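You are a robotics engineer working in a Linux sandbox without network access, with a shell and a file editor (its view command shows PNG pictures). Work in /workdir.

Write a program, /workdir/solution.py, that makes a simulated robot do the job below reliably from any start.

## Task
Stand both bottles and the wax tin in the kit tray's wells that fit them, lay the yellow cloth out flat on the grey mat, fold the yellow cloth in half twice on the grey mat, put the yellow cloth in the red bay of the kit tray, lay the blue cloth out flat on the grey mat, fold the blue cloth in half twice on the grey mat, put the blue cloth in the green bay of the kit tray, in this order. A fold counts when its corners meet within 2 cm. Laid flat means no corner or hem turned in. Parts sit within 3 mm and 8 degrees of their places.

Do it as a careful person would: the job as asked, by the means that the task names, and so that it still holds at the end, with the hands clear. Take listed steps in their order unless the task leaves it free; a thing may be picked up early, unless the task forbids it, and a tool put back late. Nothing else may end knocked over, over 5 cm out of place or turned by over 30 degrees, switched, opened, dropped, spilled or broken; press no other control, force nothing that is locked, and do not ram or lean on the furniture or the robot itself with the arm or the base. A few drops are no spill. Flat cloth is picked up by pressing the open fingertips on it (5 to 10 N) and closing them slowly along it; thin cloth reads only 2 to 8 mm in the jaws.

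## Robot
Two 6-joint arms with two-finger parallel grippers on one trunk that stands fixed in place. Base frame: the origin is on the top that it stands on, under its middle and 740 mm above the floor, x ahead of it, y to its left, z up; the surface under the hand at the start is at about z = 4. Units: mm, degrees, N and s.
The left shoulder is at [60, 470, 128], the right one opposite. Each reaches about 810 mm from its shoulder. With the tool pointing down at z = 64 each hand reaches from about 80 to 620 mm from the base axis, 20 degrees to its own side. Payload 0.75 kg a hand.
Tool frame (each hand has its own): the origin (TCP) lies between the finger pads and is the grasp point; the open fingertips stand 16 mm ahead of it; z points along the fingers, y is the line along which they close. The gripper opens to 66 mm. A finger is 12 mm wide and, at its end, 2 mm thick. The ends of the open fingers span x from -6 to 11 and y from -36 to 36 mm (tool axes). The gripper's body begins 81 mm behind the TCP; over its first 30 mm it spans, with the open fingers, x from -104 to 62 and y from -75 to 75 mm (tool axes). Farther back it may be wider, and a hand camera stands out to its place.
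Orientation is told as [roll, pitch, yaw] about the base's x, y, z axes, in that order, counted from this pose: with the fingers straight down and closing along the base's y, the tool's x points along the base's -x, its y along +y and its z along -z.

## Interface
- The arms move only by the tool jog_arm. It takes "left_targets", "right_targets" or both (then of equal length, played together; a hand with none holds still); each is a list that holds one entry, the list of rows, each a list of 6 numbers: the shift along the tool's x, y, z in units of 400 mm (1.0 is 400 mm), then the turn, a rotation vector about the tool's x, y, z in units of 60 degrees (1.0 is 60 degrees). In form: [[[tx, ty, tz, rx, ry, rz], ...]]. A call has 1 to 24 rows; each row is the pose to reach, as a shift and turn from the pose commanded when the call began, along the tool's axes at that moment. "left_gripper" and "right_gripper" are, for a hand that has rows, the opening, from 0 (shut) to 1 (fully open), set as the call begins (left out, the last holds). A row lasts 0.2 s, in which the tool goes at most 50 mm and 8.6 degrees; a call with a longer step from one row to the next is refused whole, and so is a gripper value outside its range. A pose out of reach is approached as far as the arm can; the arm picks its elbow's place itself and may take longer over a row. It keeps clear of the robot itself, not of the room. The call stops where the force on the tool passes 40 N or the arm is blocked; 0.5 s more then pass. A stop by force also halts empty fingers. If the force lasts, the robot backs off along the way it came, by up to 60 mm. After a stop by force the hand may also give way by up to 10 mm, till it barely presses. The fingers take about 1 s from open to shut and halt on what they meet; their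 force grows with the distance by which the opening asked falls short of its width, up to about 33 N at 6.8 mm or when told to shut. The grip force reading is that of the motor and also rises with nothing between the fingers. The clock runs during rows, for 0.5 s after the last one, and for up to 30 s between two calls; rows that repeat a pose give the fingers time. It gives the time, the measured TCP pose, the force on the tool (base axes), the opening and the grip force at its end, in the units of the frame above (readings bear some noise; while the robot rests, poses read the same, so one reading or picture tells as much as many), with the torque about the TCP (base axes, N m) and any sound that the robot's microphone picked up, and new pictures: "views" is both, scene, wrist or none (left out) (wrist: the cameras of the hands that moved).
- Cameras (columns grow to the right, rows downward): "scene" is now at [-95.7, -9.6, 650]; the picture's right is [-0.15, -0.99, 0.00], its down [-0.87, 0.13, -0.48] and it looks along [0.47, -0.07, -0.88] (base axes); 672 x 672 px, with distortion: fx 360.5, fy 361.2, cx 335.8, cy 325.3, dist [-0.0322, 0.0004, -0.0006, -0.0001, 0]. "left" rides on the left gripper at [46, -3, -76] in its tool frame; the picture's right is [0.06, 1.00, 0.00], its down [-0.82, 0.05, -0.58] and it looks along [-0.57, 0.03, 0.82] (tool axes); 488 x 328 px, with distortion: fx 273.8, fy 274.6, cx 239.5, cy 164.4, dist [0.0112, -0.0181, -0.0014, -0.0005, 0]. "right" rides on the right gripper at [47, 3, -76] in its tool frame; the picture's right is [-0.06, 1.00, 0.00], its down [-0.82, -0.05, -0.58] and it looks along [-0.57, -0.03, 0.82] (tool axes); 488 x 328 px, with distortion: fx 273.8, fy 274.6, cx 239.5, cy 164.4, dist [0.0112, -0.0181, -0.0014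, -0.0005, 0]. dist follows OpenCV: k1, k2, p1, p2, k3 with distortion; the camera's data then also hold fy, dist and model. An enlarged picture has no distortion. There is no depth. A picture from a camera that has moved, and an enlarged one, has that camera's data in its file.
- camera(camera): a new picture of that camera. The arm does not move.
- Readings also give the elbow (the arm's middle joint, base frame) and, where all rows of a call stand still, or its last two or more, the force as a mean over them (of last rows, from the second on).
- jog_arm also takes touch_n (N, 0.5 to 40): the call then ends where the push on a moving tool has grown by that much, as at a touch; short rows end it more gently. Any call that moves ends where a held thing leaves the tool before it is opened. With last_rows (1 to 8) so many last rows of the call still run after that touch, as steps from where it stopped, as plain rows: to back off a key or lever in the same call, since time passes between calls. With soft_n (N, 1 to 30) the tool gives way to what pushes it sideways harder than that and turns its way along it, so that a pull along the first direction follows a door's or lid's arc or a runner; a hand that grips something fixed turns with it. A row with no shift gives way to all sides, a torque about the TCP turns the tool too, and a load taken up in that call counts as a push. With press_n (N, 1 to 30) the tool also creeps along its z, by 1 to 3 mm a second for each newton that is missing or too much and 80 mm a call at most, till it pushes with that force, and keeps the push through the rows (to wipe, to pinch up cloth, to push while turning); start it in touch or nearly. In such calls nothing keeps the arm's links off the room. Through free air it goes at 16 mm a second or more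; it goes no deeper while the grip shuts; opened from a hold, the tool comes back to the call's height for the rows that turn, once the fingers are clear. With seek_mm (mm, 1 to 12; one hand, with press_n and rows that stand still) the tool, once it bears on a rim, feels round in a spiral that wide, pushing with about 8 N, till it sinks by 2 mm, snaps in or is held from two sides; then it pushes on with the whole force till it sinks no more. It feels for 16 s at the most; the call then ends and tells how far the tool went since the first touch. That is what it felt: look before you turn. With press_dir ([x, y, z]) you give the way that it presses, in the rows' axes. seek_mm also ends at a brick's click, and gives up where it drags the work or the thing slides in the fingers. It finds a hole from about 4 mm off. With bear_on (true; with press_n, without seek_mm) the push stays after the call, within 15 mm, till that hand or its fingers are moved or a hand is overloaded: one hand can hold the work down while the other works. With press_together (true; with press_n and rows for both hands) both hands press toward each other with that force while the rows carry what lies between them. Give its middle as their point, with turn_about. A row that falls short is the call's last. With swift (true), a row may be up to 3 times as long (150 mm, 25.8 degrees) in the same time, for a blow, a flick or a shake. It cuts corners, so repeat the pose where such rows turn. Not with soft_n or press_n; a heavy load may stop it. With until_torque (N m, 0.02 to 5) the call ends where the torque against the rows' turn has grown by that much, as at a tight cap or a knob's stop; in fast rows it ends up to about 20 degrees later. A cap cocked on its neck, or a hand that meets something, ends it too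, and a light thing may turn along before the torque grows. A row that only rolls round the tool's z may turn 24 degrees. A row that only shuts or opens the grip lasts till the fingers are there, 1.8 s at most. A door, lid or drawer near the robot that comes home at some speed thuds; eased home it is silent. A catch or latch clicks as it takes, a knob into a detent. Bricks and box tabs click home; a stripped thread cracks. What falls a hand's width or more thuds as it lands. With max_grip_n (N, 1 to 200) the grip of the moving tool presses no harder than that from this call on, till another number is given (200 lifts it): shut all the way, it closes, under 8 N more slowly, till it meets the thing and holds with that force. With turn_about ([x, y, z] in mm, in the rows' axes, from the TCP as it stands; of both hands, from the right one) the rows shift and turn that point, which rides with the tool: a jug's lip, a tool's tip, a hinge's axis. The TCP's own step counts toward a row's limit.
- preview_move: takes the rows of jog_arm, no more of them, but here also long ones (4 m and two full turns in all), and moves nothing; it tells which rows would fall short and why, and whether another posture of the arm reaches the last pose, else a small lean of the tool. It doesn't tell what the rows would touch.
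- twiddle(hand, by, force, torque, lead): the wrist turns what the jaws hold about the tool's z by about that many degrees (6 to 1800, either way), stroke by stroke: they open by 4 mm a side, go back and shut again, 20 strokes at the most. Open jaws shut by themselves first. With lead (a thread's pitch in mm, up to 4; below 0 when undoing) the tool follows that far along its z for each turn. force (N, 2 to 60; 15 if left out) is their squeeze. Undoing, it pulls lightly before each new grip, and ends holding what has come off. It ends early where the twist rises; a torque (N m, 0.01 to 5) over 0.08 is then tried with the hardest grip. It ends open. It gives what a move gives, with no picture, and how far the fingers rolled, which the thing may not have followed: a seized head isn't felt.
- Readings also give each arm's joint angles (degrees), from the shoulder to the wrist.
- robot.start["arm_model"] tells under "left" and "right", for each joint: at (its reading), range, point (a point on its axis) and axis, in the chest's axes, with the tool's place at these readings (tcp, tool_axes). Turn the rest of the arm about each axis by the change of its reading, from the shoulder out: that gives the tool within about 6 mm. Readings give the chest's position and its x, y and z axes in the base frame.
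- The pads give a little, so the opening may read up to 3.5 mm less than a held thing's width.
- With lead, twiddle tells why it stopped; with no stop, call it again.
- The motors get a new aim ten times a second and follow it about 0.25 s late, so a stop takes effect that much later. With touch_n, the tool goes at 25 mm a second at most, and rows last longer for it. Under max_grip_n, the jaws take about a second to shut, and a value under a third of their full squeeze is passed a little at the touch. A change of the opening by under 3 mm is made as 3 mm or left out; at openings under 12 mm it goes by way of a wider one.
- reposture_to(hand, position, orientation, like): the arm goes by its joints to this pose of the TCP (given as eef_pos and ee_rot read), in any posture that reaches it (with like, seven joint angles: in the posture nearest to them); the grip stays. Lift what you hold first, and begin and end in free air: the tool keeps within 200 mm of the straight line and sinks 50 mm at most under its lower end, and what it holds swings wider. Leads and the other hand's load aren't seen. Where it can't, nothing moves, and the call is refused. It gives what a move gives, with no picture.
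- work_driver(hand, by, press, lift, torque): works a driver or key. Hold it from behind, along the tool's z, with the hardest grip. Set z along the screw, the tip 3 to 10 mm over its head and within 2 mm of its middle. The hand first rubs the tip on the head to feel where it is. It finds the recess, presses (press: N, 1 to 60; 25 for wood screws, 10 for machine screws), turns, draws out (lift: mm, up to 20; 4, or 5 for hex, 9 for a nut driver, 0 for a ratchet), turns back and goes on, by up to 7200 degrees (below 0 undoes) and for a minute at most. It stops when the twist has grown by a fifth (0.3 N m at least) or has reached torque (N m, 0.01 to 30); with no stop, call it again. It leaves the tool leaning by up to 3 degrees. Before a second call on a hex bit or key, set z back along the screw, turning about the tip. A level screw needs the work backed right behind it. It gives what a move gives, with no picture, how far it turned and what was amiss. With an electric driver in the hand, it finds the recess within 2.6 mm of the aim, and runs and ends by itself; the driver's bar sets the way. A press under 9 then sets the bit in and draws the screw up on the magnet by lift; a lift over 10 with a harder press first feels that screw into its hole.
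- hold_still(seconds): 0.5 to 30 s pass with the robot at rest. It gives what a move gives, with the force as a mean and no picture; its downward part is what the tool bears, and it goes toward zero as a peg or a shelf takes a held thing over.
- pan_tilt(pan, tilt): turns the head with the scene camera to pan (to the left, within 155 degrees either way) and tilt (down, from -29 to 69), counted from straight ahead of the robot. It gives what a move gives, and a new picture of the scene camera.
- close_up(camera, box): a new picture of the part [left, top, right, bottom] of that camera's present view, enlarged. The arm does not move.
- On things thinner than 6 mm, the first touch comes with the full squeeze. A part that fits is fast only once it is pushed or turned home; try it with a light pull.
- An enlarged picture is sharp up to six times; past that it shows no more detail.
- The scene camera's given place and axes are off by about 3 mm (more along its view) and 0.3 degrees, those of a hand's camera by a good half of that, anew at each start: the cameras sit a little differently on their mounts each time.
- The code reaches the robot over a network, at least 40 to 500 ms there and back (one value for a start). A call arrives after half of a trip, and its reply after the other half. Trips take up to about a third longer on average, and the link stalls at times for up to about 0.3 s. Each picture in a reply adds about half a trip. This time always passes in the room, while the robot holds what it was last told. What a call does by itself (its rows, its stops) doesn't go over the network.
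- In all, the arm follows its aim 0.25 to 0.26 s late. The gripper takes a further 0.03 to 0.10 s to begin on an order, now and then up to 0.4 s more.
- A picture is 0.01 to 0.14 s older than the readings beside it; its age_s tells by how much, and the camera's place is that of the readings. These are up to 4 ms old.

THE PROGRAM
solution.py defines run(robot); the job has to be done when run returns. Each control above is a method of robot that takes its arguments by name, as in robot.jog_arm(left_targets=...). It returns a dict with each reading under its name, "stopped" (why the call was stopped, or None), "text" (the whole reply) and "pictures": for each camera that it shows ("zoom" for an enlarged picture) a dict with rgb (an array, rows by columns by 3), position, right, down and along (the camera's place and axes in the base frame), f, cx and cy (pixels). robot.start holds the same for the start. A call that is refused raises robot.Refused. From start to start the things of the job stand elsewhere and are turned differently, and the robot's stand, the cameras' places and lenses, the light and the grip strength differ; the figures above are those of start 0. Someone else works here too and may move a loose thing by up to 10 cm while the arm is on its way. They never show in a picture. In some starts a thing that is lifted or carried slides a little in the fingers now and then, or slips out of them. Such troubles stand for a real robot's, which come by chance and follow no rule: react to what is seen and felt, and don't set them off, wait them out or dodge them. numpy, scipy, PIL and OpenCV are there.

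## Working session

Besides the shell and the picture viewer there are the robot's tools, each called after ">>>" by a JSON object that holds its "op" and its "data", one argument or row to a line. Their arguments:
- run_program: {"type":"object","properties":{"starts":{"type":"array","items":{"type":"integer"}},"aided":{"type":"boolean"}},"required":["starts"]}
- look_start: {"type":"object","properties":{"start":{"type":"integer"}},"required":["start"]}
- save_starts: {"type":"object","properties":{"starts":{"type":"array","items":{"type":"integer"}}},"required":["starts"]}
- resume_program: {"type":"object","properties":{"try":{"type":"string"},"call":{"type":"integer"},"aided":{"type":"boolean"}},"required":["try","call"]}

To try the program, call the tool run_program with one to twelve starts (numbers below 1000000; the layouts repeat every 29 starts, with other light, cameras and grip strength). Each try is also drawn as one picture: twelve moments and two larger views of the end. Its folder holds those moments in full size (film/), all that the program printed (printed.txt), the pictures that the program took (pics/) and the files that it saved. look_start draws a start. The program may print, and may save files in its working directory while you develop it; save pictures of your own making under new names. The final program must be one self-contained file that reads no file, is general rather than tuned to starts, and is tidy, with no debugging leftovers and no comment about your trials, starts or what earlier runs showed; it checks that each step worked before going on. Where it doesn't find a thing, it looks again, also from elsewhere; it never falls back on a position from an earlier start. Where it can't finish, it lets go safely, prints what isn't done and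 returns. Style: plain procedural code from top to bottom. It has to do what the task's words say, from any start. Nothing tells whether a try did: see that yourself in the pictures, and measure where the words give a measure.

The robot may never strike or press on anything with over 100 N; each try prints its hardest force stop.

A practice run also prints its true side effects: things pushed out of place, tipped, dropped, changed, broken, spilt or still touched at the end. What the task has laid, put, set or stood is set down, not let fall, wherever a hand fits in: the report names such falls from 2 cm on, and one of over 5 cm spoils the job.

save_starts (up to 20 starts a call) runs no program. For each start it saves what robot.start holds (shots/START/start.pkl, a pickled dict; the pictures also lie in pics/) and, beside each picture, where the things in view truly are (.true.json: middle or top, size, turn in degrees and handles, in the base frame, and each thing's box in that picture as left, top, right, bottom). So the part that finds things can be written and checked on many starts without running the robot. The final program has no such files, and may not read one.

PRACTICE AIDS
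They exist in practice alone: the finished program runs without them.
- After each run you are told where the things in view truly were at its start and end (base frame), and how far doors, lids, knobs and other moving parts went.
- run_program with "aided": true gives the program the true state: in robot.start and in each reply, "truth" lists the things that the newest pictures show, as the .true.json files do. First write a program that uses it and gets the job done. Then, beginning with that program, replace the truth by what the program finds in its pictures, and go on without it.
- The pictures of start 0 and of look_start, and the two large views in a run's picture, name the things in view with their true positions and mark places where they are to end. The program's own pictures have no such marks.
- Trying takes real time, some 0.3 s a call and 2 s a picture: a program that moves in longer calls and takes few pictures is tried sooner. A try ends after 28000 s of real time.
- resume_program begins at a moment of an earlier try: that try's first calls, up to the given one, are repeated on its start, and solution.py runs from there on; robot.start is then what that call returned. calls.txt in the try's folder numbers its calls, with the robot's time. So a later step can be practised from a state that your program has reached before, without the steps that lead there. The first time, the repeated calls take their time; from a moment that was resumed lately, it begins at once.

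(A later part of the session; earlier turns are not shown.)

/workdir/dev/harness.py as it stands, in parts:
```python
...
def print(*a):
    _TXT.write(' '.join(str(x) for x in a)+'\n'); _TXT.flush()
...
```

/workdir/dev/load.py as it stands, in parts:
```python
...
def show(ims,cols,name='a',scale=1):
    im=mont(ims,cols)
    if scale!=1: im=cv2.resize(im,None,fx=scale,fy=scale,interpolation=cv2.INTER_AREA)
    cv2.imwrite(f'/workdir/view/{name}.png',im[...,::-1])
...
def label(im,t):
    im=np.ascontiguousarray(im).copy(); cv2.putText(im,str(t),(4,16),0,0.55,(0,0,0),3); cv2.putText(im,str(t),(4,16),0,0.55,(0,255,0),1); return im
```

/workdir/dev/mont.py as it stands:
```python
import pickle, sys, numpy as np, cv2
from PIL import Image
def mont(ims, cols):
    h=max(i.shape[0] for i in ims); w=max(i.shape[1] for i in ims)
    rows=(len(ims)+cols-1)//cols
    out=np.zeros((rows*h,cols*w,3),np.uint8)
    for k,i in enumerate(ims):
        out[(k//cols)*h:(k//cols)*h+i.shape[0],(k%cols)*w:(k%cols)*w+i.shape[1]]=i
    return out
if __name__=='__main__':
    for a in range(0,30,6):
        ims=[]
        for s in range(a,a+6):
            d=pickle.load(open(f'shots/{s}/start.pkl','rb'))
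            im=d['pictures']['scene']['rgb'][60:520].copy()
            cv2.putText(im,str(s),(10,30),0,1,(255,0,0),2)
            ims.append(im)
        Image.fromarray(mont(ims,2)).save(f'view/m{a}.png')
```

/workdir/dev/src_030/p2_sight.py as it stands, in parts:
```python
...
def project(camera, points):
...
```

```bash
cd /workdir; cat src/p3_items.py; for f in keys resume common log1 e23 e24; do echo "## $f"; cat dev/$f.py; done; cat dev/build.sh
```

```text
# ---------------------------------------------------------------- seeing the bottles and the tin

# Colours are shares of their strongest channel. A ring is an edge round an item: its height, its radius, the way
# across it (outwards, upwards) and the colours before and after. The band is a height and colour of the side wall.
PLAIN, BLACK, TEAL = np.array([[1, 1, 1], [0.75, 0.75, 0.75], [0.4, 0.9, 1]])
LEMON, ORANGE, BRASS = np.array([[1, 0.95, 0.4], [1, 0.7, 0.2], [1, 0.85, 0.55]])
ITEMS = {
    "white polish bottle": {
        "radius": 19.0, "height": 110.0, "grip": 60.0, "well": (110, -89), "band": (48, TEAL),
        "rings": [(25.5, 19, (0, 1), PLAIN, TEAL), (70.5, 19, (0, 1), TEAL, PLAIN), (91, 10.2, (-1, 1), PLAIN, BLACK)]},
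    "lemon oil bottle": {
        "radius": 14.5, "height": 85.0, "grip": 48.0, "well": (0, -89), "band": (36, LEMON),
        "rings": [(18, 14.5, (0, 1), ORANGE, LEMON), (54.5, 14.5, (0, 1), LEMON, ORANGE), (70.5, 10.5, (-1, 1), ORANGE, PLAIN)]},
    "wax tin": {
        "radius": 25.0, "height": 34.0, "grip": 36.0, "well": (-110, -89), "band": None,
        "rings": [(34, 22, (1, 0), PLAIN, BRASS)]},
}
UP = np.array([0.0, 0.0, 1.0])
SURE = 0.3


def likeness(camera, item, feet, axes, coarse):
    """How well the picture matches the item at each of feet along each of axes, give or take coarse mm; 1 at best."""
    if "tint" not in camera:
        image = balanced(camera)[0]
        camera["tint"] = image / (image.max(2, keepdims=True) + 12)
    half = np.array(camera["tint"].shape[1::-1]) / 2
    feet, axes = (np.array(rows)[:, None] for rows in np.broadcast_arrays(np.atleast_2d(feet), np.atleast_2d(axes)))
    side = np.cross(axes, camera["position"] - feet)
    aside = np.linalg.norm(side, axis=2, keepdims=True) + 1e-6
    side, front = side / aside, np.cross(side, axes) / aside

    def spokes(angles):
        return np.cos(angles) * front + np.sin(angles) * side

    def contrast(points, across, before, after):
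        pixels = project(camera, points)
        reach = 1.2 + 0.5 * coarse * camera["f"] / np.linalg.norm(points - camera["position"], axis=2, keepdims=True)
        step = project(camera, points + across) - pixels
        step *= reach / (np.linalg.norm(step, axis=2, keepdims=True) + 1e-9)
        change = (sample(camera["tint"], pixels + step) - sample(camera["tint"], pixels - step)) @ (after - before)
        shown = (np.abs(pixels - half) < half - reach - 1).all(2)
        return np.tanh(2 * shown * change / np.sum((after - before) ** 2)).mean(1)

    scores = []
    for z, radius, (out, up), before, after in item["rings"]:
        arc = 0.85 * np.arccos(np.minimum(radius / aside, 1)) if up else np.full(aside.shape, 3.0)
        ring = spokes(arc * np.linspace(-1, 1, 17)[:, None])
        scores.append(contrast(feet + z * axes + radius * ring, out * ring + up * axes, before, after) * (arc[:, 0, 0] > 0.4))
    if item["band"]:
        z, colour = item["band"]
        flanks = spokes(np.arccos(np.minimum(item["radius"] / aside, 1)) * np.repeat([-1, 1], 4)[:, None])
        heights = z + np.tile([-13, -5, 5, 13], 2)[:, None]
        scores.append(contrast(feet + heights * axes + item["radius"] * flanks, flanks, colour, PLAIN))
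    return np.mean(scores, 0)


def best_of(score, guess, spans, steps):
    """The numbers within spans of the guess that score best, found on ever finer grids; and their score."""
    spans, steps = np.array(spans, float), np.array(steps, float)
    for _ in range(4):
        ranges = [np.arange(-span, span + step / 2, step) for span, step in zip(spans, steps)]
        options = guess + np.stack(np.meshgrid(*ranges), -1).reshape(-1, len(ranges))
        scores = np.concatenate([score(options[first:first + 8000], steps[0]) for first in range(0, len(options), 8000)])
        guess, spans, steps = options[scores.argmax()], 1.5 * steps, steps / 2
    return guess, scores.max()


def in_tray(places):
    """Places in the tray's own frame."""
    return (np.asarray(places)[..., :2] - state["tray"][:2]) @ turn_z(state["tray"][2])[:2, :2]


def off_tray(places):
    """How far places lie outside the tray; below 0 inside it."""
    return (np.abs(in_tray(places)) - np.array(TRAY_SIZE) / 2).max(-1)


def footing(item, places):
    """Where the item's foot is if it stands at places: on the table, on the tray's top, or down in its well or a bay."""
    local = in_tray(places)
    sunk = (np.linalg.norm(local - item["well"], axis=-1) < 6) | (local[..., 1] > BAYS[RED][1] - BAY_SIZE[1] / 2)
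    return np.insert(places, 2, np.where(off_tray(places) > 0, 0, np.where(sunk, TRAY_FLOOR, TRAY_TOP)), -1)


def standing_at(camera, item, near, within, z=None):
    """Where the item's foot is, if it stands within a rectangle round near, and how sure that is."""
    def feet(places):
        return footing(item, places) if z is None else np.insert(places, 2, z, -1)

    place, sure = best_of(lambda places, coarse: likeness(camera, item, feet(places), UP, coarse),
                          np.array(near[:2], float), np.ones(2) * within, (2.5, 2.5))
    return feet(place), sure


def in_hand(item):
    """The held item's foot in the right tool's axes, its tilt about the jaws' line, and how sure that is."""
    camera, p = wrist_camera("right"), where("right")
    tool = axes_of(p)

    def lie(numbers):
        tilt = np.radians(numbers[:, 3])
        axes = np.c_[np.sin(tilt), 0 * tilt, -np.cos(tilt)]
        return numbers[:, :3] - item["grip"] * axes, axes

    def score(numbers, coarse):
        feet, axes = lie(numbers)
        return likeness(camera, item, p[:3] + feet @ tool.T, axes @ tool.T, coarse) - np.abs(numbers) @ [0.002, 0.004, 0.001, 0.004]

    slide = min(0.3 * item["height"], 30)
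    numbers, sure = best_of(score, np.array([0.0, 0.0, slide - 6, 0.0]), (7.5, 1.5, slide, 18), (1.5, 1.5, 2, 3))
    return lie(numbers[None])[0][0], numbers[3], sure


def item_views():
    """Pictures of the table beside the tray: one from the head, then from the right hand at one place after another."""
    park("right")
    yield scene_zoom(np.array([[40, -720, 0], [40, -420, 0], [700, -720, 110], [700, -330, 110]]))
    for swing in (0, 35, -35):
        for target in ([120, -640, 30], [270, -590, 30], [440, -580, 30], [620, -470, 30]):
            views = [gazing("right", target, outward("right", target) + swing, slant, far)
                     for slant in (35, 25, 15, 5) for far in (380, 320)]
            for p in [p for p in views if p[2] > 170 and reachable("right", p, 15)][:1]:
                travel({"right": p}, {"right": FULL_GAP})
                stay(["right"], 1, views="wrist")
                yield wrist_camera("right")


def find_items(names):
    """The feet of those of the named items that can be found."""
    found = dict.fromkeys(names, (None, SURE))
    for camera in item_views() if names else ():
        for name in names:
            if found[name][1] < 1.3 * SURE:
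                found[name] = max(found[name], standing_at(camera, ITEMS[name], (380, -510), (350, 210)), key=lambda seen: seen[1])
        if all(sure >= 1.3 * SURE for _, sure in found.values()):
            break
    print("   FOUND", [(name[:5], foot, round(sure, 2)) for name, (foot, sure) in found.items()])
    return {name: foot for name, (foot, _) in found.items() if foot is not None}


# ---------------------------------------------------------------- standing them in their wells

def well_of(item):
    return placed(item["well"], state["tray"])


def grasp_yaw(item, foot, others):
    """The yaw that leaves the open fingers room beside the other items and the tray."""
    def crowding(yaw):
        fingers = foot[:2] + np.outer([-50, -36, 36, 50], toward(yaw + 90))
        tight = [ITEMS[name]["radius"] + 20 - np.linalg.norm(fingers - place[:2], axis=1).min() for name, place in others.items()]
        low = foot[2] + item["grip"] - TIP < TRAY_TOP + 6 and foot[2] == 0
        return max(tight + [0]) + low * max(14 - off_tray(fingers[1:3]).min(), 0) + abs(yaw - outward("right", foot)) / 30

    return min(outward("right", foot) + np.arange(-90, 91, 15), key=crowding)


def grips(item):
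    """Whether the jaws are closed on the item's body."""
    return abs(gap("right") - 2 * item["radius"] + 1.5) < 4


def centre(p, point=(0, 0, 0), within=1.2):
    """Move to pose p and correct the hand until a point of the tool is over the place that it has at p."""
    for _ in range(5):
        resync("right")
        move({"right": p}, pace=12)
        here = where("right")
        if distance(here[:3] + axes_of(here) @ point, p[:3] + axes_of(p) @ point) < within:
            break


def clear_of_items(item):
    """Open the jaws a little wider than the item and draw the hand up."""
    stay(["right"], 2, {"right": min(2 * item["radius"] + 18, FULL_GAP)})
    resync("right")
    move({"right": at_height(state["aim"]["right"], max(state["aim"]["right"][2], 170))}, pace=25)


def take_item(item, foot, others):
    """Come down on the item, looking at each stage whether it is still there, and grip it."""
    for _ in range(4):
        yaw, top = grasp_yaw(item, foot, others), item["height"] + TIP
        travel({"right": pose(foot, max(foot[2] + top + 50, 160), yaw)}, {"right": FULL_GAP})
        for back, height, within in ((25, top + 28, 12), (0, top + 10, 6), (0, item["grip"] + 8, 5)):
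            resync("right")
            stopped = move({"right": pose(foot[:2] - back * toward(yaw), foot[2] + height, yaw)}, pace=20, rest=1, views="wrist")
            last, (foot, sure) = foot, standing_at(wrist_camera("right"), item, foot, 110)
            print("   STAGE", height, foot - last, round(sure, 2))
            if stopped or sure < SURE / 2 or distance(last, foot) > within:
                break
        else:
            centre(pose(foot, foot[2] + item["grip"], yaw), within=2)
            stay(["right"], 1, {"right": 0}, views=OPTION.get("views"))
            if grips(item):
                return True
        clear_of_items(item)
        if sure < SURE:
            break
    return False


def crowded(points, others, room, ends=()):
    """By how much each point lacks room from the other items and the arm's base; no more is asked than the ends have."""
    obstacles = [(foot[:2], ITEMS[name]["radius"] + room) for name, foot in others.items()]
    lacks = [min([need] + [distance(end, place) for end in ends]) - np.linalg.norm(points - place, axis=-1)
             for place, need in obstacles + [(state["arm"]["right"]["shoulder"][:2], 150)]]
    return np.max(lacks + [np.linalg.norm(points - state["arm"]["right"]["shoulder"][:2], axis=-1) - 600], 0).clip(0)


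BESIDE_TRAY = grid((120, -660), (700, -260), 0, 15).reshape(-1, 3)[:, :2]


def carry_item(item, others):
    """Bring the held item over its well, low down if there is a way round the others. False if it slips."""
    start, well = where("right"), well_of(item)
    share = np.linspace(0, 1, 25)[:, None, None]
    ways = np.vstack([start[:2] + share * (BESIDE_TRAY - start[:2]), BESIDE_TRAY + share * (well - BESIDE_TRAY)])
    tight = crowded(ways, others, 52, (start, well)).max(0)
    best = np.argmin(np.linalg.norm(BESIDE_TRAY - start[:2], axis=1) + np.linalg.norm(BESIDE_TRAY - well, axis=1) + 40 * tight)
    z = item["grip"] + (50 if tight[best] < 6 else 135)
    for route in (at_height(start, z), at_height(start, z), [pose(BESIDE_TRAY[best], z, start[3]), pose(well, z, outward("right", well))]):
        resync("right")
        if move({"right": route}, pace=22) or not grips(item):
            return False
    return True


def upright_over(item, foot):
    """The pose at which the held item stands upright at foot, and its foot in the tool's axes; as it now lies in the jaws."""
    stay(["right"], 1, views="wrist")
    held, tilt, sure = in_hand(item)
    yaw = outward("right", foot)
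    p = pose(foot, foot[2], yaw, -tilt * toward(yaw))
    print("   HELD", held, tilt, round(sure, 2))
    return shifted(p, -axes_of(p) @ (held * [1, 0, 1])), held * [1, 0, 1]


def insert_item(item):
    """Lower the held item into its well; where it comes to rest on the rim, lift it and aim anew."""
    for _ in range(2):
        rim, foot = upright_over(item, np.r_[well_of(item), TRAY_TOP])
        for height, within in ((18, 6), (10, 2), (4, 1.2)):
            centre(shifted(rim, [0, 0, height]), foot, within)
        stay(["right"], 1, views="wrist")
        for height in (-1, -8):
            resync("right")
            move({"right": shifted(rim, [0, 0, height])}, pace=4)
        if where("right")[2] < rim[2] - 4 or not grips(item):
            press(["right"], 7, force=4, views=OPTION.get("views"))
            return True
        resync("right")
        move({"right": shifted(rim, [0, 0, 34])}, pace=15)
        locate_tray()
    return False


def put_aside(item, others):
    """Stand the held item on the nearest free part of the table."""
    here = where("right")
    cost = np.linalg.norm(BESIDE_TRAY - here[:2], axis=1) + 20 * crowded(BESIDE_TRAY, others, 60)
    spot = BESIDE_TRAY[np.argmin(cost + 20 * (item["radius"] + 18 - off_tray(BESIDE_TRAY)).clip(0))]
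    resync("right")
    move({"right": shifted(here, [0, 0, 25])}, pace=12)
    down, _ = upright_over(item, np.r_[spot, 0])
    move({"right": [np.r_[here[:2], down[2] + 42, down[3:]], shifted(down, [0, 0, 42])]}, pace=15)
    descend({"right": down}, (20, 5))
    press(["right"], 5, force=3)


def stand_item(item, foot, others):
    """Take an item to its well. False if it has been left somewhere else."""
    locate_tray()
    if not take_item(item, foot, others):
        return False
    inserted = carry_item(item, others) and insert_item(item)
    if not inserted and gap("right") > 10:
        put_aside(item, others)
    clear_of_items(item)
    return inserted


def reseat(item):
    """Centre an item that is caught on its well's rim, by closing the jaws on it one way and then the other."""
    well = well_of(item)
    for yaw in (outward("right", well) + 85, outward("right", well)):
        p = pose(well, TRAY_FLOOR + item["grip"] + 5, yaw)
        travel({"right": at_height(p, 170)}, {"right": FULL_GAP})
        descend({"right": p}, (item["height"] - item["grip"] + 45, 25))
        centre(p)
        stay(["right"], 1, {"right": 0})
        press(["right"], 4, force=4)
        clear_of_items(item)


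def off_wells():
    """For each item, how far it is seen from standing on the floor of its well."""
    park(*HANDS)
    locate_tray()
    wells = np.array([well_of(item) for item in ITEMS.values()])
    camera = scene_zoom(np.vstack([np.insert(wells, 2, z, 1) for z in (0, 110)]), 20)
    seen = {name: standing_at(camera, item, well_of(item), 30, TRAY_FLOOR) for name, item in ITEMS.items()}
    print("   INWELL", [((seen[name][0][:2] - well_of(item)).round(1).tolist(), round(float(seen[name][1]), 2)) for name, item in ITEMS.items()])
    return {name: distance(foot, well_of(ITEMS[name])) + 30 * max(1.5 * SURE - sure, 0) for name, (foot, sure) in seen.items()}


def stand_items():
    """Stand the bottles and the tin in their wells, the tallest first. Returns those that are not in."""
    off, reseated = dict.fromkeys(ITEMS, np.inf), []
    for _ in range(6):
        for name in [name for name in ITEMS if 2.8 < off[name] < 22 and reseated.count(name) < 2]:
            reseat(ITEMS[name])
            reseated.append(name)
            off[name] = 0
        feet = find_items([name for name in ITEMS if off[name] > 4])
        feet.update({name: np.r_[well_of(item), TRAY_FLOOR] for name, item in ITEMS.items() if off[name] <= 4})
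        for name in [name for name in ITEMS if name in feet and off[name] > 4]:
            if not stand_item(ITEMS[name], feet.pop(name), feet):
                break
            feet[name] = np.r_[well_of(ITEMS[name]), TRAY_FLOOR]
        off = off_wells()
        if max(off.values()) <= 2.8:
            break
    return [name for name in ITEMS if off[name] > 4]
## keys
KEYS=[[347.8, 53.5, 211.3], [346.4, 64.4, 211.3], [343.7, 75.5, 211.2], [347.6, 57.9, 211.0], [344.8, 71.9, 211.5], [341.5, 86.9, 211.5], [338.0, 98.7, 211.7], [350.3, 39.3, 210.7], [276.6, 81.3, 274.7], [344.7, 72.7, 211.5], [349.5, 44.7, 211.5], [343.6, 76.1, 235.1], [343.2, 80.1, 211.8], [339.6, 95.1, 257.7], [342.3, 85.5, 211.0], [342.8, 78.4, 211.7], [338.8, 99.3, 254.4], [338.4, 96.8, 212.0], [288.9, 5.4, 211.2], [339.9, 93.2, 211.7], [340.8, 89.8, 211.7], [335.4, 108.7, 212.0], [350.1, 43.6, 211.3], [281.3, 61.4, 266.7], [288.4, 0.8, 211.1], [341.8, 86.4, 212.1], [341.4, 87.4, 211.6], [287.6, 15.2, 211.0], [346.5, 64.1, 211.3], [347.7, 55.8, 210.9], [341.3, 89.1, 211.9], [343.9, 74.8, 211.1], [346.3, 67.0, 211.9], [342.3, 82.0, 211.4], [341.7, 85.6, 211.9], [336.4, 105.7, 254.9], [352.1, 27.9, 211.0], [336.5, 104.1, 251.3], [346.5, 65.1, 211.6], [339.0, 95.9, 211.9]]
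## resume
RESUME={}
## common
def setup(robot):
    if robot.start['time']>0:
        key=min(RESUME,key=lambda k:abs(k[0]-robot.start['time'])+abs(k[1]-robot.start['left_eef_pos'][0]))
        state.update(RESUME[key],robot=robot,reply=robot.start); state['resumed']={k:state[k] for k in('mount','scene')}
        for h in HANDS: resync(h)
        print('   RESUMED',state['case'],key,robot.start['time']); return
    wake(robot); park(*HANDS); survey()
    for h in HANDS[::-1]: calibrate_hand(h)
    state['shift']=np.r_[state['mat'][:2]-truth('grey mat')['top'][:2],0]
def which(robot):
    key=[round(v,1) for v in robot.start['left_eef_pos']]
    return KEYS.index(key) if key in KEYS else 0
def own(colour): return np.array(truth(colour+' cloth')['own_corners'])+state['shift']
## log1
def corner_looks(colour,shape):
    c=own(colour); o=shape['outline']; n=len(o); out=[]
    for i in range(4):
        j=int(np.argmin([distance(p,shape['corners'][i]) for p in c])); eye=state['scene']['position']; q=(eye+(c[j]-eye)*(5.5-eye[2])/(c[j,2]-eye[2]))[:2]
        k=np.linalg.norm(o-q,axis=1).argmin()
        a=min(np.degrees(np.arccos(np.clip(unit(o[(m+9)%n]-o[m%n])@unit(o[(m-9)%n]-o[m%n]),-1,1))) for m in range(k-3,k+4)); d=distance(o[k],q); z=c[j,2]-surface(c[j])
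        out.append(('X' if (a>138 or d>=5) and z<9 else 'U' if (a>125 or d>=5) and z>=9 else 'm' if a>118 else 'o',round(a),round(d),round(z),j))
    return out
def gaps_of(colour):
    c=own(colour); return sorted(round(float(np.linalg.norm(c[i]-c[j]))) for i in range(4) for j in range(i))
def report(colour,shape):
    t=truth(colour+' cloth')
    if not t: print('   SEEN',colour,'area %.2f'%(shape['area']/CLOTH_SIZE[colour]**2),shape['sides'].round(),shape['missing'].round(),round(shape['ragged'])); return
    print('   SEEN',colour,'area %.2f'%(shape['area']/CLOTH_SIZE[colour]**2),shape['sides'].round(),shape['missing'].round(),'rag %.0f'%shape['ragged'],'|',t['lies_open'],'top',t['top_z'],
          ' '.join('%s%d/%d/%d'%c[:4] for c in corner_looks(colour,shape)) if t['lies_open']>0.85 else 'D%s z%s'%(gaps_of(colour),own(colour)[:,2]))
def held_state():
    c=own(state['colour'])
    print('   HOLD',[(h[0],gap(h),(c[np.argmin(np.linalg.norm(c-tip_of(where(h)),axis=1))]-tip_of(where(h))).round().tolist()) for h in HANDS if where(h)[2]<200],c[:,2])
## e23
LIMIT=620
_report=report
def report(colour,shape):
    _report(colour,shape)
    if state['reply']['time']>LIMIT and state.get('phase')=='spread': raise GiveUp('time')
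def note(tag,colour):
    if tag=='hang': scene_zoom(np.array([[*(tip_of(where('right'))[:2]+[a,b]),z] for a in (-100,100) for b in (-100,100) for z in (0,150)]))
    c=own(colour)[state['order']]; d=lambda i,j,n=3:round(float(np.linalg.norm((c[i]-c[j])[:n])))
    far=[max(d(i,j,n) for i in range(4) for j in range(i)) for n in (2,3)]
    print('   OWN',tag,c.round().astype(int).tolist(),'t=%d'%state['reply']['time'],{'flat':'','one':[d(0,3,2),d(1,2,2)]}.get(tag,far))
    return max(d(0,3,2),d(1,2,2)) if tag=='one' else far[0]
def watch(tag,down):
    scene_zoom(np.array([[*(tip_of(down['right'])[:2]+[a,b]),z] for a in (-75,85) for b in (-50,110) for z in (0,30)]))
    c=own(state['colour'])[state['order']]
    print('   WATCH',tag,gap('right'),'off',(tip_of(where('right'))-tip_of(down['right'])).round(1),'lean',down['right'][4:].round(),c.round().astype(int).tolist())
def attempt(colour,felt,doubled):
    state['phase']='spread'; shape=spread(colour,doubled); state['phase']='fold'
    c=own(colour); state['order']=[int(np.argmin([distance(p,q) for p in c])) for q in shape['corners']]; note('flat',colour)
    print('   FOLD1'); fold_flat(shape)
    shape=see_cloth(colour,3)
    if note('one',colour)>45: raise Setback('bad fold')
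    print('   FOLD2'); fold_again(shape)
    shape=see_cloth(colour,5)
    if note('two',colour)>70: raise Setback('bad fold')
    print('   STOW'); locate_tray(); stow(shape,felt); shape=see_stowed(colour,felt); note('bay',colour)
    print('   INBAY',felt,(np.array(truth(colour+' cloth')['corners'])[:,:2]+state['shift'][:2]-placed(BAYS[felt],state['tray'])).round().astype(int).tolist())
    return shape
def options(k,n):
    d,w=((22,34),(28,44),(20,44))[(k+n)%3]
    return {'iron':5.5,'way':'R','pleat':36,'tilt':3.5,'from':(58,48)[(k//2+n)%2],'over':-6,'lanes':((14,12),),'height':6,
            'bite':46,'aside':20,'depth':d,'width':w,'free':('press','hover')[(k//3+n)%2]}
def run(robot):
    setup(robot); k=which(robot); n=0; shape=None
    for colour,felt,back in (('yellow',RED,0),('blue',GREEN,0),('blue',GREEN,1)):
        state['colour']=colour; doubled=False
        while True:
            if state['reply']['time']>LIMIT-170: return
            OPTION.update(options(k,n)); n+=1
            print('   CASE',k,colour,' '.join(f'{a}={b}'.replace(' ','') for a,b in OPTION.items()))
            try:
                if back and shape: print('   TAKEBACK'); back=0; take_back(shape,253.)
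                locate_tray(); shape=attempt(colour,felt,doubled); break
            except (Setback,robot.Refused) as e:
                print('   SETBACK',e); let_go(); doubled=True
            except GiveUp as e:
                print('   GIVEUP',e); let_go(); return
## e24
LIMIT=450
_report=report
def report(colour,shape):
    _report(colour,shape)
    if state['reply']['time']>LIMIT: raise GiveUp('time')
def lies_flat(shape,size): return False
def tip_state(tip):
    c=own(state['colour']); q=c[np.argmin([distance(p,tip['place']) for p in c])]
    return round(float((q[:2]-tip['place'])@tip['inward'])),round(float(q[2]-5))
_iron=iron
def iron(tip,hand,start):
    s,z=tip_state(tip); other,inward=HANDS[hand=='left'],tip['inward']
    if z<8 and s<6: return
    at=lambda s:flat_pinch(hand,tip['place']+s*inward,inward)
    holding=flat_pinch(other,tip['place']+280*inward,inward)
    if travel(raised({hand:at(start),other:holding},45),dict.fromkeys(HANDS,0)): raise Setback('blocked')
    touch_down({other:holding},(20,),3); press([other],3,force=12,bear_on=True)
    def stroke(to,gap_,height=5.5):
        st=raised({hand:at(start)},height); move({hand:shifted(st[hand],[0,0,28])},gaps={hand:gap_}); descend(st,(7,0)); glide(st,{hand:-(start-to)*inward})
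    for n in range(4 if z>=8 else 1):
        before=tip_state(tip); c=float(np.clip(before[0],12,20))
        if z<8 or n==0 and before[0]>24: v='arch' if z<8 else 'open'
        else: v='ABCDEF'[state['n']%6]; state['n']+=1
        if v=='open': stroke(3,0); press([hand],4,force=3)
        if v=='arch': stroke(18,0); press([hand],4,force=8)
        if v=='A': stroke(c-2,0); press([hand],4,force=4)
        if v=='B': stroke(c-2,0); press([hand],5,force=15)
        if v=='C': stroke(c+4,0,4); press([hand],4,force=8)
        if v=='D': stroke(13,16); press([hand],4,force=8)
        if v=='E':
            stroke(18,30); press([hand],4,force=5); press([hand],3,{hand:16},force=5)
        if v=='F':
            stroke(40,0); press([hand],3,force=2); move({hand:shifted(state['aim'][hand],-42*inward)},pace=7,press_n=2)
        during=tip_state(tip); off=round(float((tip_of(where(hand))[:2]-tip['place'])@inward)); g=gap(hand)
        rise([hand],30); stay([hand],4); after=tip_state(tip)
        print('   EAR',v,n,before,'at',off,'gap',g,during,after)
        if after[1]<8 and after[0]<8: break
    resync(other); rise(HANDS,45)
def run(robot):
    setup(robot); k=which(robot); state.update(n=k,colour='yellow')
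    OPTION.update(iron=5.5); print('   CASE',k,'yellow')
    try: spread('yellow')
    except GiveUp as e: print('   GIVEUP',e); let_go()
#!/bin/bash
# build.sh [experiment]  -> solution.py with harness
cd /workdir
if [ -n "$1" ]; then cat $(ls src/p*.py | grep -v p9_) "$@" dev/harness.py > solution.py; else cat src/p*.py dev/harness.py > solution.py; fi
python3 -m py_compile solution.py && rm -rf __pycache__; date
python3 dev/check.py
```

```bash
cd /workdir; cat dev/s2.py; cat dev/harness.py; for r in 028 029 030; do python3 dev/s2.py $r one,two,bay from,aside 2>&1 | cut -c1-220; done
```

```text
import re,sys,glob,numpy as np
run=sys.argv[1]; tags=sys.argv[2].split(',')
for d in sorted(glob.glob(f'runs/{run}_start*'),key=lambda s:int(s.split('start')[1])):
    out=[]
    for l in open(d+'/log.txt'):
        l=l.strip()
        if l.startswith('CASE'):
            o=dict(x.split('=') for x in l.split()[3:]); head=l.split()[1]+l.split()[2][0]+' '+' '.join(k[:2]+o[k] for k in sys.argv[3].split(',')); first=True; ref=None
        elif l.startswith(('OWN','WATCH')):
            t=l.split()[1]; c=np.array(eval(re.search(r'\[\[.*\]\]',l).group(0)))
            if t=='one': ref=c[3] if o.get('way','L')=='L' else c[2]; ref=ref*[1,1,0]
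            if t in tags:
                if first: print('\n'+head,end=''); first=False
                r=ref if t not in('bay','flat') else c[3]*[1,1,0]
                print(' |',t,' '.join('%d,%d,%d'%tuple(p) for p in c-r),end='')
print()


# ======== dev harness
import pickle as _pk, time as _tm, builtins as _bi, traceback as _tb, sys as _sys
np.set_printoptions(linewidth=200,suppress=True,precision=1)
_LOG=[]; _TXT=open('log.txt','w'); _PICS={}
def print(*a):
    _TXT.write(' '.join(str(x) for x in a)+'\n'); _TXT.flush()
def truth(name):
    for d in _LOG[::-1]:
        for t in d.get('truth') or []:
            if t['name']==name: return t
def _keep(r,what,args):
    d={k:v for k,v in r.items() if k not in('pictures','text')}
    d['pictures']={}
    for c,p in (r.get('pictures') or {}).items():
        d['pictures'][c]={k:v for k,v in p.items() if k!='rgb'}; d['pictures'][c]['n']=_PICS.get(c,0); _PICS[c]=_PICS.get(c,0)+1
    d['text']=r.get('text','')[:600] if what=='jog_arm' and ('press_n' in args or r.get('stopped')) else ''; d['what']=what; d['args']=args; d['wall']=_tm.time()
    d['stack']=[f.name for f in _tb.extract_stack() if f.filename.endswith('solution.py')][2:-2]
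    d['state']=_pk.dumps({k:v for k,v in state.items() if k not in('robot','reply','scene','mount')})
    _LOG.append(d); return d
class _Spy:
    def __init__(s,r): s.r=r; s.start=r.start; s.Refused=r.Refused; _keep(r.start,'start',{})
    def __getattr__(s,name):
        def call(**kw):
            t=_tm.time(); r=getattr(s.r,name)(**kw); d=_keep(r,name,kw)
            line=f"#{len(_LOG)-1} {'>'.join(x for x in d['stack'][-5:] if x not in('follow',))} {name if name!='jog_arm' else ''} t={r.get('time')} w={_tm.time()-t:.0f}"
            line+=''.join(f" {c}:{p['n']}" for c,p in d['pictures'].items())
            if name=='jog_arm':
                old=state['reply']; state['reply']=r
                for h in HANDS:
                    if h+'_targets' in kw: line+=f" |{h[0]} n{len(kw[h+'_targets'][0])} {where(h)} F{r[h+'_ft_force']} g{r[h+'_finger_gap']}/{r[h+'_gripper_force']}"
                state['reply']=old
                if r['stopped']: line+=' STOP '+r['stopped'][:120]
            print(line)
            return r
        return call
def tell(*names):
    for n in names:
        t=truth(n)
        if t: print('   TRUTH',n,t.get('own_corners',t.get('centre')),t.get('lies_open'),t.get('top_z',t.get('tilt')))
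_inner=run
def run(robot):
    try: _inner(_Spy(robot))
    except Exception:
        print(_tb.format_exc()); _bi.print(_tb.format_exc()[-300:])
    finally: _pk.dump(_LOG,open('log.pkl','wb'))
Traceback (most recent call last):
  File "/workdir/dev/s2.py", line 8, in <module>
    o=dict(x.split('=') for x in l.split()[3:]); head=l.split()[1]+l.split()[2][0]+' '+' '.join(k[:2]+o[k] for k in sys.argv[3].split(',')); first=True; ref=None
                                                                                       ~~~~~~~~^^^^^^^^^^^^^^^^^^^^^^^^^^^^^^^^^^^^^^^^^^^^
  File "/workdir/dev/s2.py", line 8, in <genexpr>
    o=dict(x.split('=') for x in l.split()[3:]); head=l.split()[1]+l.split()[2][0]+' '+' '.join(k[:2]+o[k] for k in sys.argv[3].split(',')); first=True; ref=None
                                                                                                      ~^^^
KeyError: 'aside'

0y fr58 as0 | one 0,241,23 1,3,18 0,0,12 -3,252,11 | two -6,4,13 -4,0,12 -2,0,9 -13,14,20 | bay 12,3,10 17,-2,17 21,-4,12 0,0,20
0b fr48 as20 | one -8,231,18 -5,0,31 0,0,5 -16,239,12 | two -1,-2,8 -11,-10,9 5,-2,5 0,-13,14 | bay -10,6,8 -4,-9,10 5,2,6 0,0,13
3y fr48 as20 | one 2,257,9 5,11,19 0,0,5 4,256,5 | two 11,6,17 6,9,18 2,0,5 -17,162,23
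3y fr58 as0 | one 0,249,16 3,-2,8 0,0,9 7,238,20 | two 4,-8,18 1,-6,5 -1,-1,6 1,3,14 | bay 20,6,25 19,2,18 7,-4,10 0,0,13
4y fr58 as20 | one -1,253,5 1,2,13 0,0,5 1,254,5 | two -3,-4,19 0,3,6 -1,1,5 -4,3,24 | bay 9,11,25 3,0,9 1,-1,6 0,0,22
5y fr58 as20 | one -6,253,23 -3,15,20 0,0,5 -6,252,6 | two -1,-3,10 -4,7,11 2,0,5 4,4,22 | bay 15,-1,13 15,1,12 6,-9,7 0,0,20
5b fr48 as0 | one 3,251,21 -2,1,5 0,0,5 -2,252,5 | two 13,-22,5 -8,5,5 -1,0,5 -7,-2,10 | bay 49,30,6 21,17,6 37,36,6 0,0,6
6y fr48 as0 | one -4,234,24 -10,-2,6 0,0,11 -7,248,5 | two -3,-7,5 -9,-6,5 1,3,7 -13,-17,23 | bay 16,5,7 2,-6,6 -8,0,12 0,0,28
7y fr48 as0 | one -1,246,14 5,-2,17 0,0,8 -1,254,6 | two 1,-8,17 1,-3,8 1,0,7 7,-5,16 | bay 15,1,20 17,-1,10 14,0,8 0,0,19
7b fr58 as20 | one 5,246,16 8,10,17 0,0,5 11,248,11 | two 12,-2,8 6,0,6 1,0,5 16,5,12 | bay 8,-7,24 5,-11,16 -10,-27,6 0,0,24
8y fr58 as0 | one 0,252,14 -4,7,10 0,0,5 -1,253,5 | two 17,7,9 -5,12,6 -4,7,5 3,-4,12 | bay -10,9,10 -18,-10,6 -29,5,6 0,0,16
9y fr58 as20 | one -15,251,9 -11,3,17 0,0,5 -16,256,9 | two -17,-7,9 -4,-6,7 -1,0,5 -8,-7,9 | bay 12,5,18 13,7,16 10,9,6 0,0,10
10y fr48 as20 | one 0,246,23 7,9,21 0,0,5 10,240,5 | two -1,2,14 1,0,14 1,1,5 8,4,20 | bay 5,-9,17 1,-10,16 7,-6,6 0,0,23
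11y fr48 as20 | one -3,247,16 4,9,25 0,0,12 3,249,15 | two -10,-2,12 -2,-3,10 0,-3,7 10,7,11 | bay 5,-25,22 5,-18,22 3,-16,15 0,0,20
11b fr58 as0 | one 13,246,6 -12,-6,14 0,0,11 -1,247,7 | two 8,-4,27 -12,-11,12 1,1,8 -13,3,18 | bay 6,43,33 26,27,33 24,42,24 0,0,15

0y fr58 as20 | one 3,256,17 1,6,18 0,0,5 2,254,12 | two 3,-5,13 -1,7,14 0,1,5 -2,11,15 | bay 16,3,15 8,3,14 8,3,6 0,0,17
7y fr48 as20 | one 1,253,9 0,0,14 0,0,5 1,254,5 | two 5,0,21 2,-2,9 0,0,5 12,3,19 | bay 9,-2,27 10,-8,13 13,39,6 0,0,26
9y fr58 as20 | one -6,265,5 -3,11,7 0,0,5 -5,258,5 | two -3,-22,11 -2,9,6 -1,1,5 -4,-18,10 | bay 8,-1,15 -17,0,7 -4,-4,6 0,0,13
9b fr48 as20 | one 3,248,6 1,-5,9 0,0,6 8,254,5 | two -1,-2,17 11,-18,8 2,-3,6 10,-3,12 | bay -5,-8,19 -2,-11,7 -29,-17,7 0,0,13
10y fr48 as20 | one 7,243,15 2,-4,17 0,0,5 17,253,5 | two -22,2,7 3,-5,9 1,-1,5 -19,6,18 | bay -20,10,6 -21,25,6 -31,28,7 0,0,6
11y fr48 as20 | one 5,257,7 3,6,18 0,0,8 3,243,5 | two 2,-17,5 0,3,6 0,1,5 -23,31,11 | bay 45,18,16 23,23,6 6,17,6 0,0,11
```

```bash
cd /workdir; ls dev | grep src_; for d in dev/src_0*; do echo "$d: $(grep -A1 -h -E '^def (stow|fold_again|fold_flat)' $d/p7*.py | grep '"""' | cut -c5-190)"; done | awk '!s[substr($0,index($0,":")+1)]++'; ls runs | sed 's/_start.*//' | uniq -c | tr '\n' ' '
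```

```text
src_013
src_018
src_020
src_021
src_022
src_023
src_023b
src_024
src_025
src_026
src_027
src_028
src_029
src_030
dev/src_013: 
dev/src_018: """Take the folded cloth by its spine and draw it into its bay."""
dev/src_023b: """Fold the flat cloth about its middle line along y, with the open edges toward the robot."""
"""Fold the folded cloth about its middle line along x, with the open edges to the left.
"""Take the folded cloth by its spine and draw it into its bay."""
dev/src_024: """Fold the flat cloth about its middle line along x, with the fold to the right."""
"""Fold the folded cloth about its middle line along y, with the fold toward the robot.
"""Take the folded cloth by its spine, turn it to the tray and draw it into its bay."""
dev/src_027: """Lift the flat cloth by its middle line, so that its halves hang together, and draw it down with the fold away from the robot."""
"""Lay one end of the folded cloth on its other end."""
"""Take the folded cloth by the side that faces its bay, and draw it in."""
"""Lay the left end of the folded cloth on its right end, hold the fold down and stroke the top hem flat."""
"""Lift the folded cloth by its last fold, so that it hangs, and draw it down in its bay."""
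"""Lift the folded cloth by its last fold and draw it into its bay over the far rim, which sweeps its layers straight."""
      1 002       1 004       1 005       1 006       6 007       6 008       6 009       2 010       6 011       8 012      10 013       1 014       1 015      12 016      12 017      12 018      12 019      12 020      12 021      12 022      12 023      12 024      12 025      12 026      12 027      12 028      12 029      12 030       8 031 
```

```bash
cd /workdir; cat > dev/tb.py <<'E'
import re,sys,glob,numpy as np
for run in sys.argv[1:]:
    out=[]
    for d in sorted(glob.glob(f'runs/{run}_start*'),key=lambda s:int(s.split('start')[1])):
        two=None; head=''
        try: lines=open(d+'/log.txt').readlines()
        except: continue
        for l in lines:
            l=l.strip()
            if l.startswith('CASE'): two=None; o=dict(x.split('=') for x in l.split()[3:] if '=' in x); head=o.get('way','')
            if l.startswith('OWN'):
                m=re.search(r'\[\[.*\]\]',l)
                if not m: continue
                t=l.split()[1]; c=np.array(eval(m.group(0)))[:,:2]; far=round(np.linalg.norm(c[:,None]-c,axis=2).max())
                if t=='two': two=far; out.append(f'{head}{far}')
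                if t=='bay' and two is not None: out[-1]+=f'>{far}'
    print(run,' '.join(out))
E
python3 dev/tb.py 019 021 022 023 024 025 026 027 028 029 030; for v in 024 027; do sed -n '/^def stow/,/^def see_stowed/p' dev/src_$v/p7*.py | cut -c1-200; done
```

```text
019 
021 
022 
023 76>85 120>225 151 127>153 80>95 159>158 186>192
024 80>83 64>74 101>64 127>138 50>50 83>88 60>76 47>52 47>219 35>27 74>71 85>114 38>40 87>38 54>52
025 181 54>62 38 50>64 40 44>55 34>33 60>59 44>41 48>29 32
026 24>33 31>48 11>44 49>58 139 75 52>77 44>42 186 45>54 92 30>33 24>49 118 208 144 50>67 47>44 136 154 54>66 39>42 25>50 42>44 236 60>50
027 L52>52 L133 L137 R20>132 R21>133 L59>27 L29>31 R39>202 R28>199 L14>48 L143 L24>26 L111 L40>21 R27>153
028 R16>13 R24>59 R8>108 R14>41 R14>41 R54>31 R14>23 R164 R14>92 R39>31 R19>20 R6>55 R11>68 R19>59 R14>19 R168 R15>52 R5>21 R17>28 R18>9 R25>34
029 R18>21 R18>16 R163 R11>21 R8>14 R10>15 R34>57 R24>25 R8>17 R16>29 R23>29 R17>15 R9>10 R22>25 R22>48
030 R17>16 R12>47 R31>25 R20>34 R26>42 R54>48
def stow(shape, felt):
    """Take the folded cloth by its spine, turn it to the tray and draw it into its bay."""
    left, right, _, _ = shape["corners"]
    inward, tray, middle = toward(heading(left - right) - 90), state["tray"], shape["corners"].mean(0)
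    p, held = scoop("right", edge_at(shape, (left + right) / 2, inward), inward, OPTION["bite"], heading(inward) - 90 + 180 * OPTION["flip"])
    back = toward(tray[2] + 90)
    turn, arm = wrap(heading(back) - heading(inward)), distance(middle, held) + 10
    carry(*[{"right": holding_pose("right", np.r_[middle - (arm + 20 * share) * toward(heading(inward) + share * turn), MAT_TOP + 14], p[3] + share * turn)}
            for share in (0, 0.25, 0.5, 0.75, 1)], pace=12)
    tent_state(shape)
    end = placed(BAYS[felt], tray) - back * (arm - 2)
    yaw = p[3] + turn
    carry({"right": holding_pose("right", np.r_[middle - (arm + 45) * back, 50], yaw)}, {"right": holding_pose("right", np.r_[end + 180 * back, 72], yaw)}, pace=20)
    resync("right")
    down = facing("right", tip_pose(np.r_[end, TRAY_FLOOR + 12], yaw, -10 * back))
    carry({"right": holding_pose("right", np.r_[end + 60 * back, 66], yaw)}, raised({"right": down}, 20), pace=15)
    set_down({"right": down}, {"right": back}, 12)
def stow(shape, felt):
    """Take the folded cloth by the side that faces its bay, and draw it in."""
    middle, bay = shape["corners"].mean(0), placed(BAYS[felt], state["tray"])
    back = unit(middle - bay)
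    p, held = scoop(edge_at(shape, middle, back), back, 6)
    end = bay - back * (distance(middle, held) + OPTION["in"])
    carry({"right": holding_pose("right", np.r_[held - 25 * back, 55], p[3])}, {"right": holding_pose("right", np.r_[end + 130 * back, 72], p[3])}, pace=15)
    resync("right")
    down = facing("right", tip_pose(np.r_[end, TRAY_FLOOR + 12], p[3], -10 * back))
    carry({"right": holding_pose("right", np.r_[end + 60 * back, 62], p[3])}, raised({"right": down}, 20), pace=15)
    set_down({"right": down}, {"right": back}, 24, 26)


def see_stowed(colour, felt):
```

```bash
cd /workdir; cat dev/v2.py; cat dev/gd.py; cat dev/load.py; cat dev/cz.py
```

```text
import sys; sys.path.insert(0,'/workdir/dev')
from tips import *
# v2.py run tag cols size start:nth ... : raw zooms (contrast raised) that go with the nth 'OWN tag' line
n,tag,cols,S=sys.argv[1],sys.argv[2],int(sys.argv[3]),int(sys.argv[4]); ims=[]
for a in sys.argv[5:]:
    s,nth=a.split(':'); r=[r for r in runs(n) if r.split('start')[-1]==s][0]; L=log(r)
    lines=open(r+'/log.txt').read().split('\n')
    for tg in tag.split(','):
        hits=[int([x for x in lines[:k] if x.startswith('#') and 'zoom:' in x][-1].split()[0][1:]) for k,l in enumerate(lines) if l.strip().startswith('OWN '+tg)]
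        i=hits[int(nth)]; cam,st=cam_of(L[i]); state.update(st); t=true_of(L,i,st['colour']+' cloth')
        c=np.array(t['own_corners'])+st['shift']; c=c[st['order']] if 'order' in st else c
        q=project(cam,np.array(t['corners'])[:,:2].tolist() and np.insert(np.array(t['corners'])[:,:2]+st['shift'][:2],2,10,1)); m=q.mean(0); h=np.abs(q-m).max()*1.15
        M=np.array([[S/2/h,0,S/2-m[0]*S/2/h],[0,S/2/h,S/2-m[1]*S/2/h]]); im=cv2.warpAffine(cam['rgb'],M,(S,S),flags=cv2.INTER_CUBIC)
        g=cv2.GaussianBlur(im.astype(np.float32),(0,0),0.9); ref=np.median(g[S//3:2*S//3,S//3:2*S//3].mean(2)); im=np.clip(175*(g/ref)**2.2,0,255).astype(np.uint8)
        for k,p in enumerate(project(cam,c)): cv2.circle(im,tuple((M@[*p,1]).astype(int)),3,[(255,0,0),(0,160,0),(0,0,0),(255,0,255)][k],-1)
        ims.append(label(im,a+' '+tg))
show(ims,cols)
# gather (camera, colour, tag, true corners, state) for each OWN one/two/bay line
import sys,re; sys.path.insert(0,'/workdir/dev')
from tips import *
out=[]
for n in sys.argv[1:]:
  for r in sorted(runs(n),key=lambda s:int(s.split('start')[-1])):
    L=log(r); lines=open(r+'/log.txt').read().split('\n'); z=None; k=0
    for l in lines:
        if l.startswith('#') and 'zoom:' in l and ('see_cloth' in l or 'see_stowed>scene_zoom' in l or 'see_stowed>cloth' in l): z=int(l.split()[0][1:])
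        l=l.strip()
        if l.startswith('CASE'): k+=1
        if l.startswith('OWN') and l.split()[1] in('flat','one','two','bay'):
            tag=l.split()[1]
            if tag=='bay' and int(n)<29: continue
            cam,st=cam_of(L[z]); out.append({'id':f"{int(n)}.{r.split('start')[-1]}.{k}",'tag':tag,'cam':cam,'st':{a:b for a,b in st.items() if a!='reply'},'c':np.array(eval(re.search(r'\[\[.*\]\]',l).group(0)),float)})
pickle.dump(out,open('/tmp/gd.pkl','wb')); print({t:sum(o['tag']==t for o in out) for t in('flat','one','two','bay')})
import pickle,glob,os,sys,numpy as np,cv2
np.set_printoptions(linewidth=200,suppress=True,precision=2)
def src(*names):
    return ''.join(open(f).read() for f in sorted(glob.glob('/workdir/src/p*.py')) if not names or os.path.basename(f)[:2] in names)
from mont import mont
def show(ims,cols,name='a',scale=1):
    im=mont(ims,cols)
    if scale!=1: im=cv2.resize(im,None,fx=scale,fy=scale,interpolation=cv2.INTER_AREA)
    cv2.imwrite(f'/workdir/view/{name}.png',im[...,::-1])
def runs(n=None):
    al=sorted(glob.glob('/workdir/runs/*_*')); n=n or al[-1].split('/')[-1].split('_')[0]
    return sorted([r for r in al if r.split('/')[-1].split('_')[0]=='%03d'%int(n)],key=lambda r:int(''.join(c for c in r.split('_')[-1] if c.isdigit()) or 0))
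def log(run):
    L=pickle.load(open(run+'/log.pkl','rb'))
    files={c:sorted(glob.glob(f'{run}/pics/*_{c}.png'),key=lambda f:int(os.path.basename(f).split('_')[0])) for c in('scene','left','right','zoom')}
    for d in L:
        for c,p in d['pictures'].items(): p['file']=files[c][p['n']] if p['n']<len(files[c]) else None
    return L
def pic(d,c=None):
    p=d['pictures'][c] if c else next(iter(d['pictures'].values()))
    return dict(p,rgb=cv2.imread(p['file'])[...,::-1].copy())
def label(im,t):
    im=np.ascontiguousarray(im).copy(); cv2.putText(im,str(t),(4,16),0,0.55,(0,0,0),3); cv2.putText(im,str(t),(4,16),0,0.55,(0,255,0),1); return im
import sys; sys.path.insert(0,'/workdir/dev')
from tips import *
# cz.py run size start:first:last : crops of the four corners in each see_cloth zoom
n,S=sys.argv[1],int(sys.argv[2]); ims=[]
for a in sys.argv[3:]:
    s,lo,hi=a.split(':'); r=[r for r in runs(n) if r.split('start')[-1]==s][0]; L=log(r); k=0
    for i,d in enumerate(L):
        if 'zoom' in d['pictures'] and 'see_cloth' in d['stack']:
            cam,st=cam_of(d); state.update(st); t=true_of(L,i,st['colour']+' cloth')
            if t['lies_open']>0.85:
              if int(lo)<=k<=int(hi):
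                c=np.array(t['own_corners'])+st['shift']; c=c[np.argsort([(heading(p[:2]-c.mean(0)[:2])-90)%360 for p in c])]
                for p in c:
                    m=project(cam,np.r_[p[:2]+12*unit(c.mean(0)-p)[:2],6]); h=np.linalg.norm(project(cam,p+[0,34,0])-project(cam,p))
                    M=np.array([[S/2/h,0,S/2-m[0]*S/2/h],[0,S/2/h,S/2-m[1]*S/2/h]]); im=cv2.warpAffine(cam['rgb'],M,(S,S),flags=cv2.INTER_CUBIC)
                    cv2.circle(im,tuple((M@[*project(cam,p),1]).astype(int)),2,(255,0,0),-1); ims.append(label(im,f'{s}:{k} z{p[2]-5:.0f}'))
              k+=1
show(ims,12)
```

```bash
cd /workdir; python3 dev/gd.py 028 029 030; cat > dev/oc.py <<'E'
import sys; sys.path.insert(0,'/workdir/dev')
from tips import *
D=[o for o in pickle.load(open('/tmp/gd.pkl','rb')) if o['tag']==sys.argv[1]]; S=240; ims=[]
for o in D:
    c=o['c']; far=np.linalg.norm(c[:,None,:2]-c[:,:2],axis=2).max()
    if far>45: continue
    cam=o['cam']; m=project(cam,c.mean(0)); h=np.linalg.norm(project(cam,c.mean(0)+[0,42,0])-m); m=m+[-0.35*h,-0.35*h] if sys.argv[1]=='two' else m+[-0.35*h,0.35*h]
    M=np.array([[S/2/h,0,S/2-m[0]*S/2/h],[0,S/2/h,S/2-m[1]*S/2/h]]); im=cv2.warpAffine(cam['rgb'],M,(S,S),flags=cv2.INTER_CUBIC)
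    g=cv2.GaussianBlur(im.astype(np.float32),(0,0),0.9); ref=np.median(g[:S//2,:S//2].mean(2)); im=np.clip(175*(g/ref)**2.0,0,255).astype(np.uint8)
    for k,p in enumerate(project(cam,c)): cv2.circle(im,tuple((M@[*p,1]).astype(int)),2,[(255,0,0),(0,160,0),(0,0,0),(255,0,255)][k],-1)
    ims.append((far,label(im,o['id']+' %d'%far)))
show([i for _,i in sorted(ims,key=lambda a:a[0])][:30],6)
E
python3 dev/oc.py two
```

```text
{'flat': 42, 'one': 42, 'two': 42, 'bay': 20}
```

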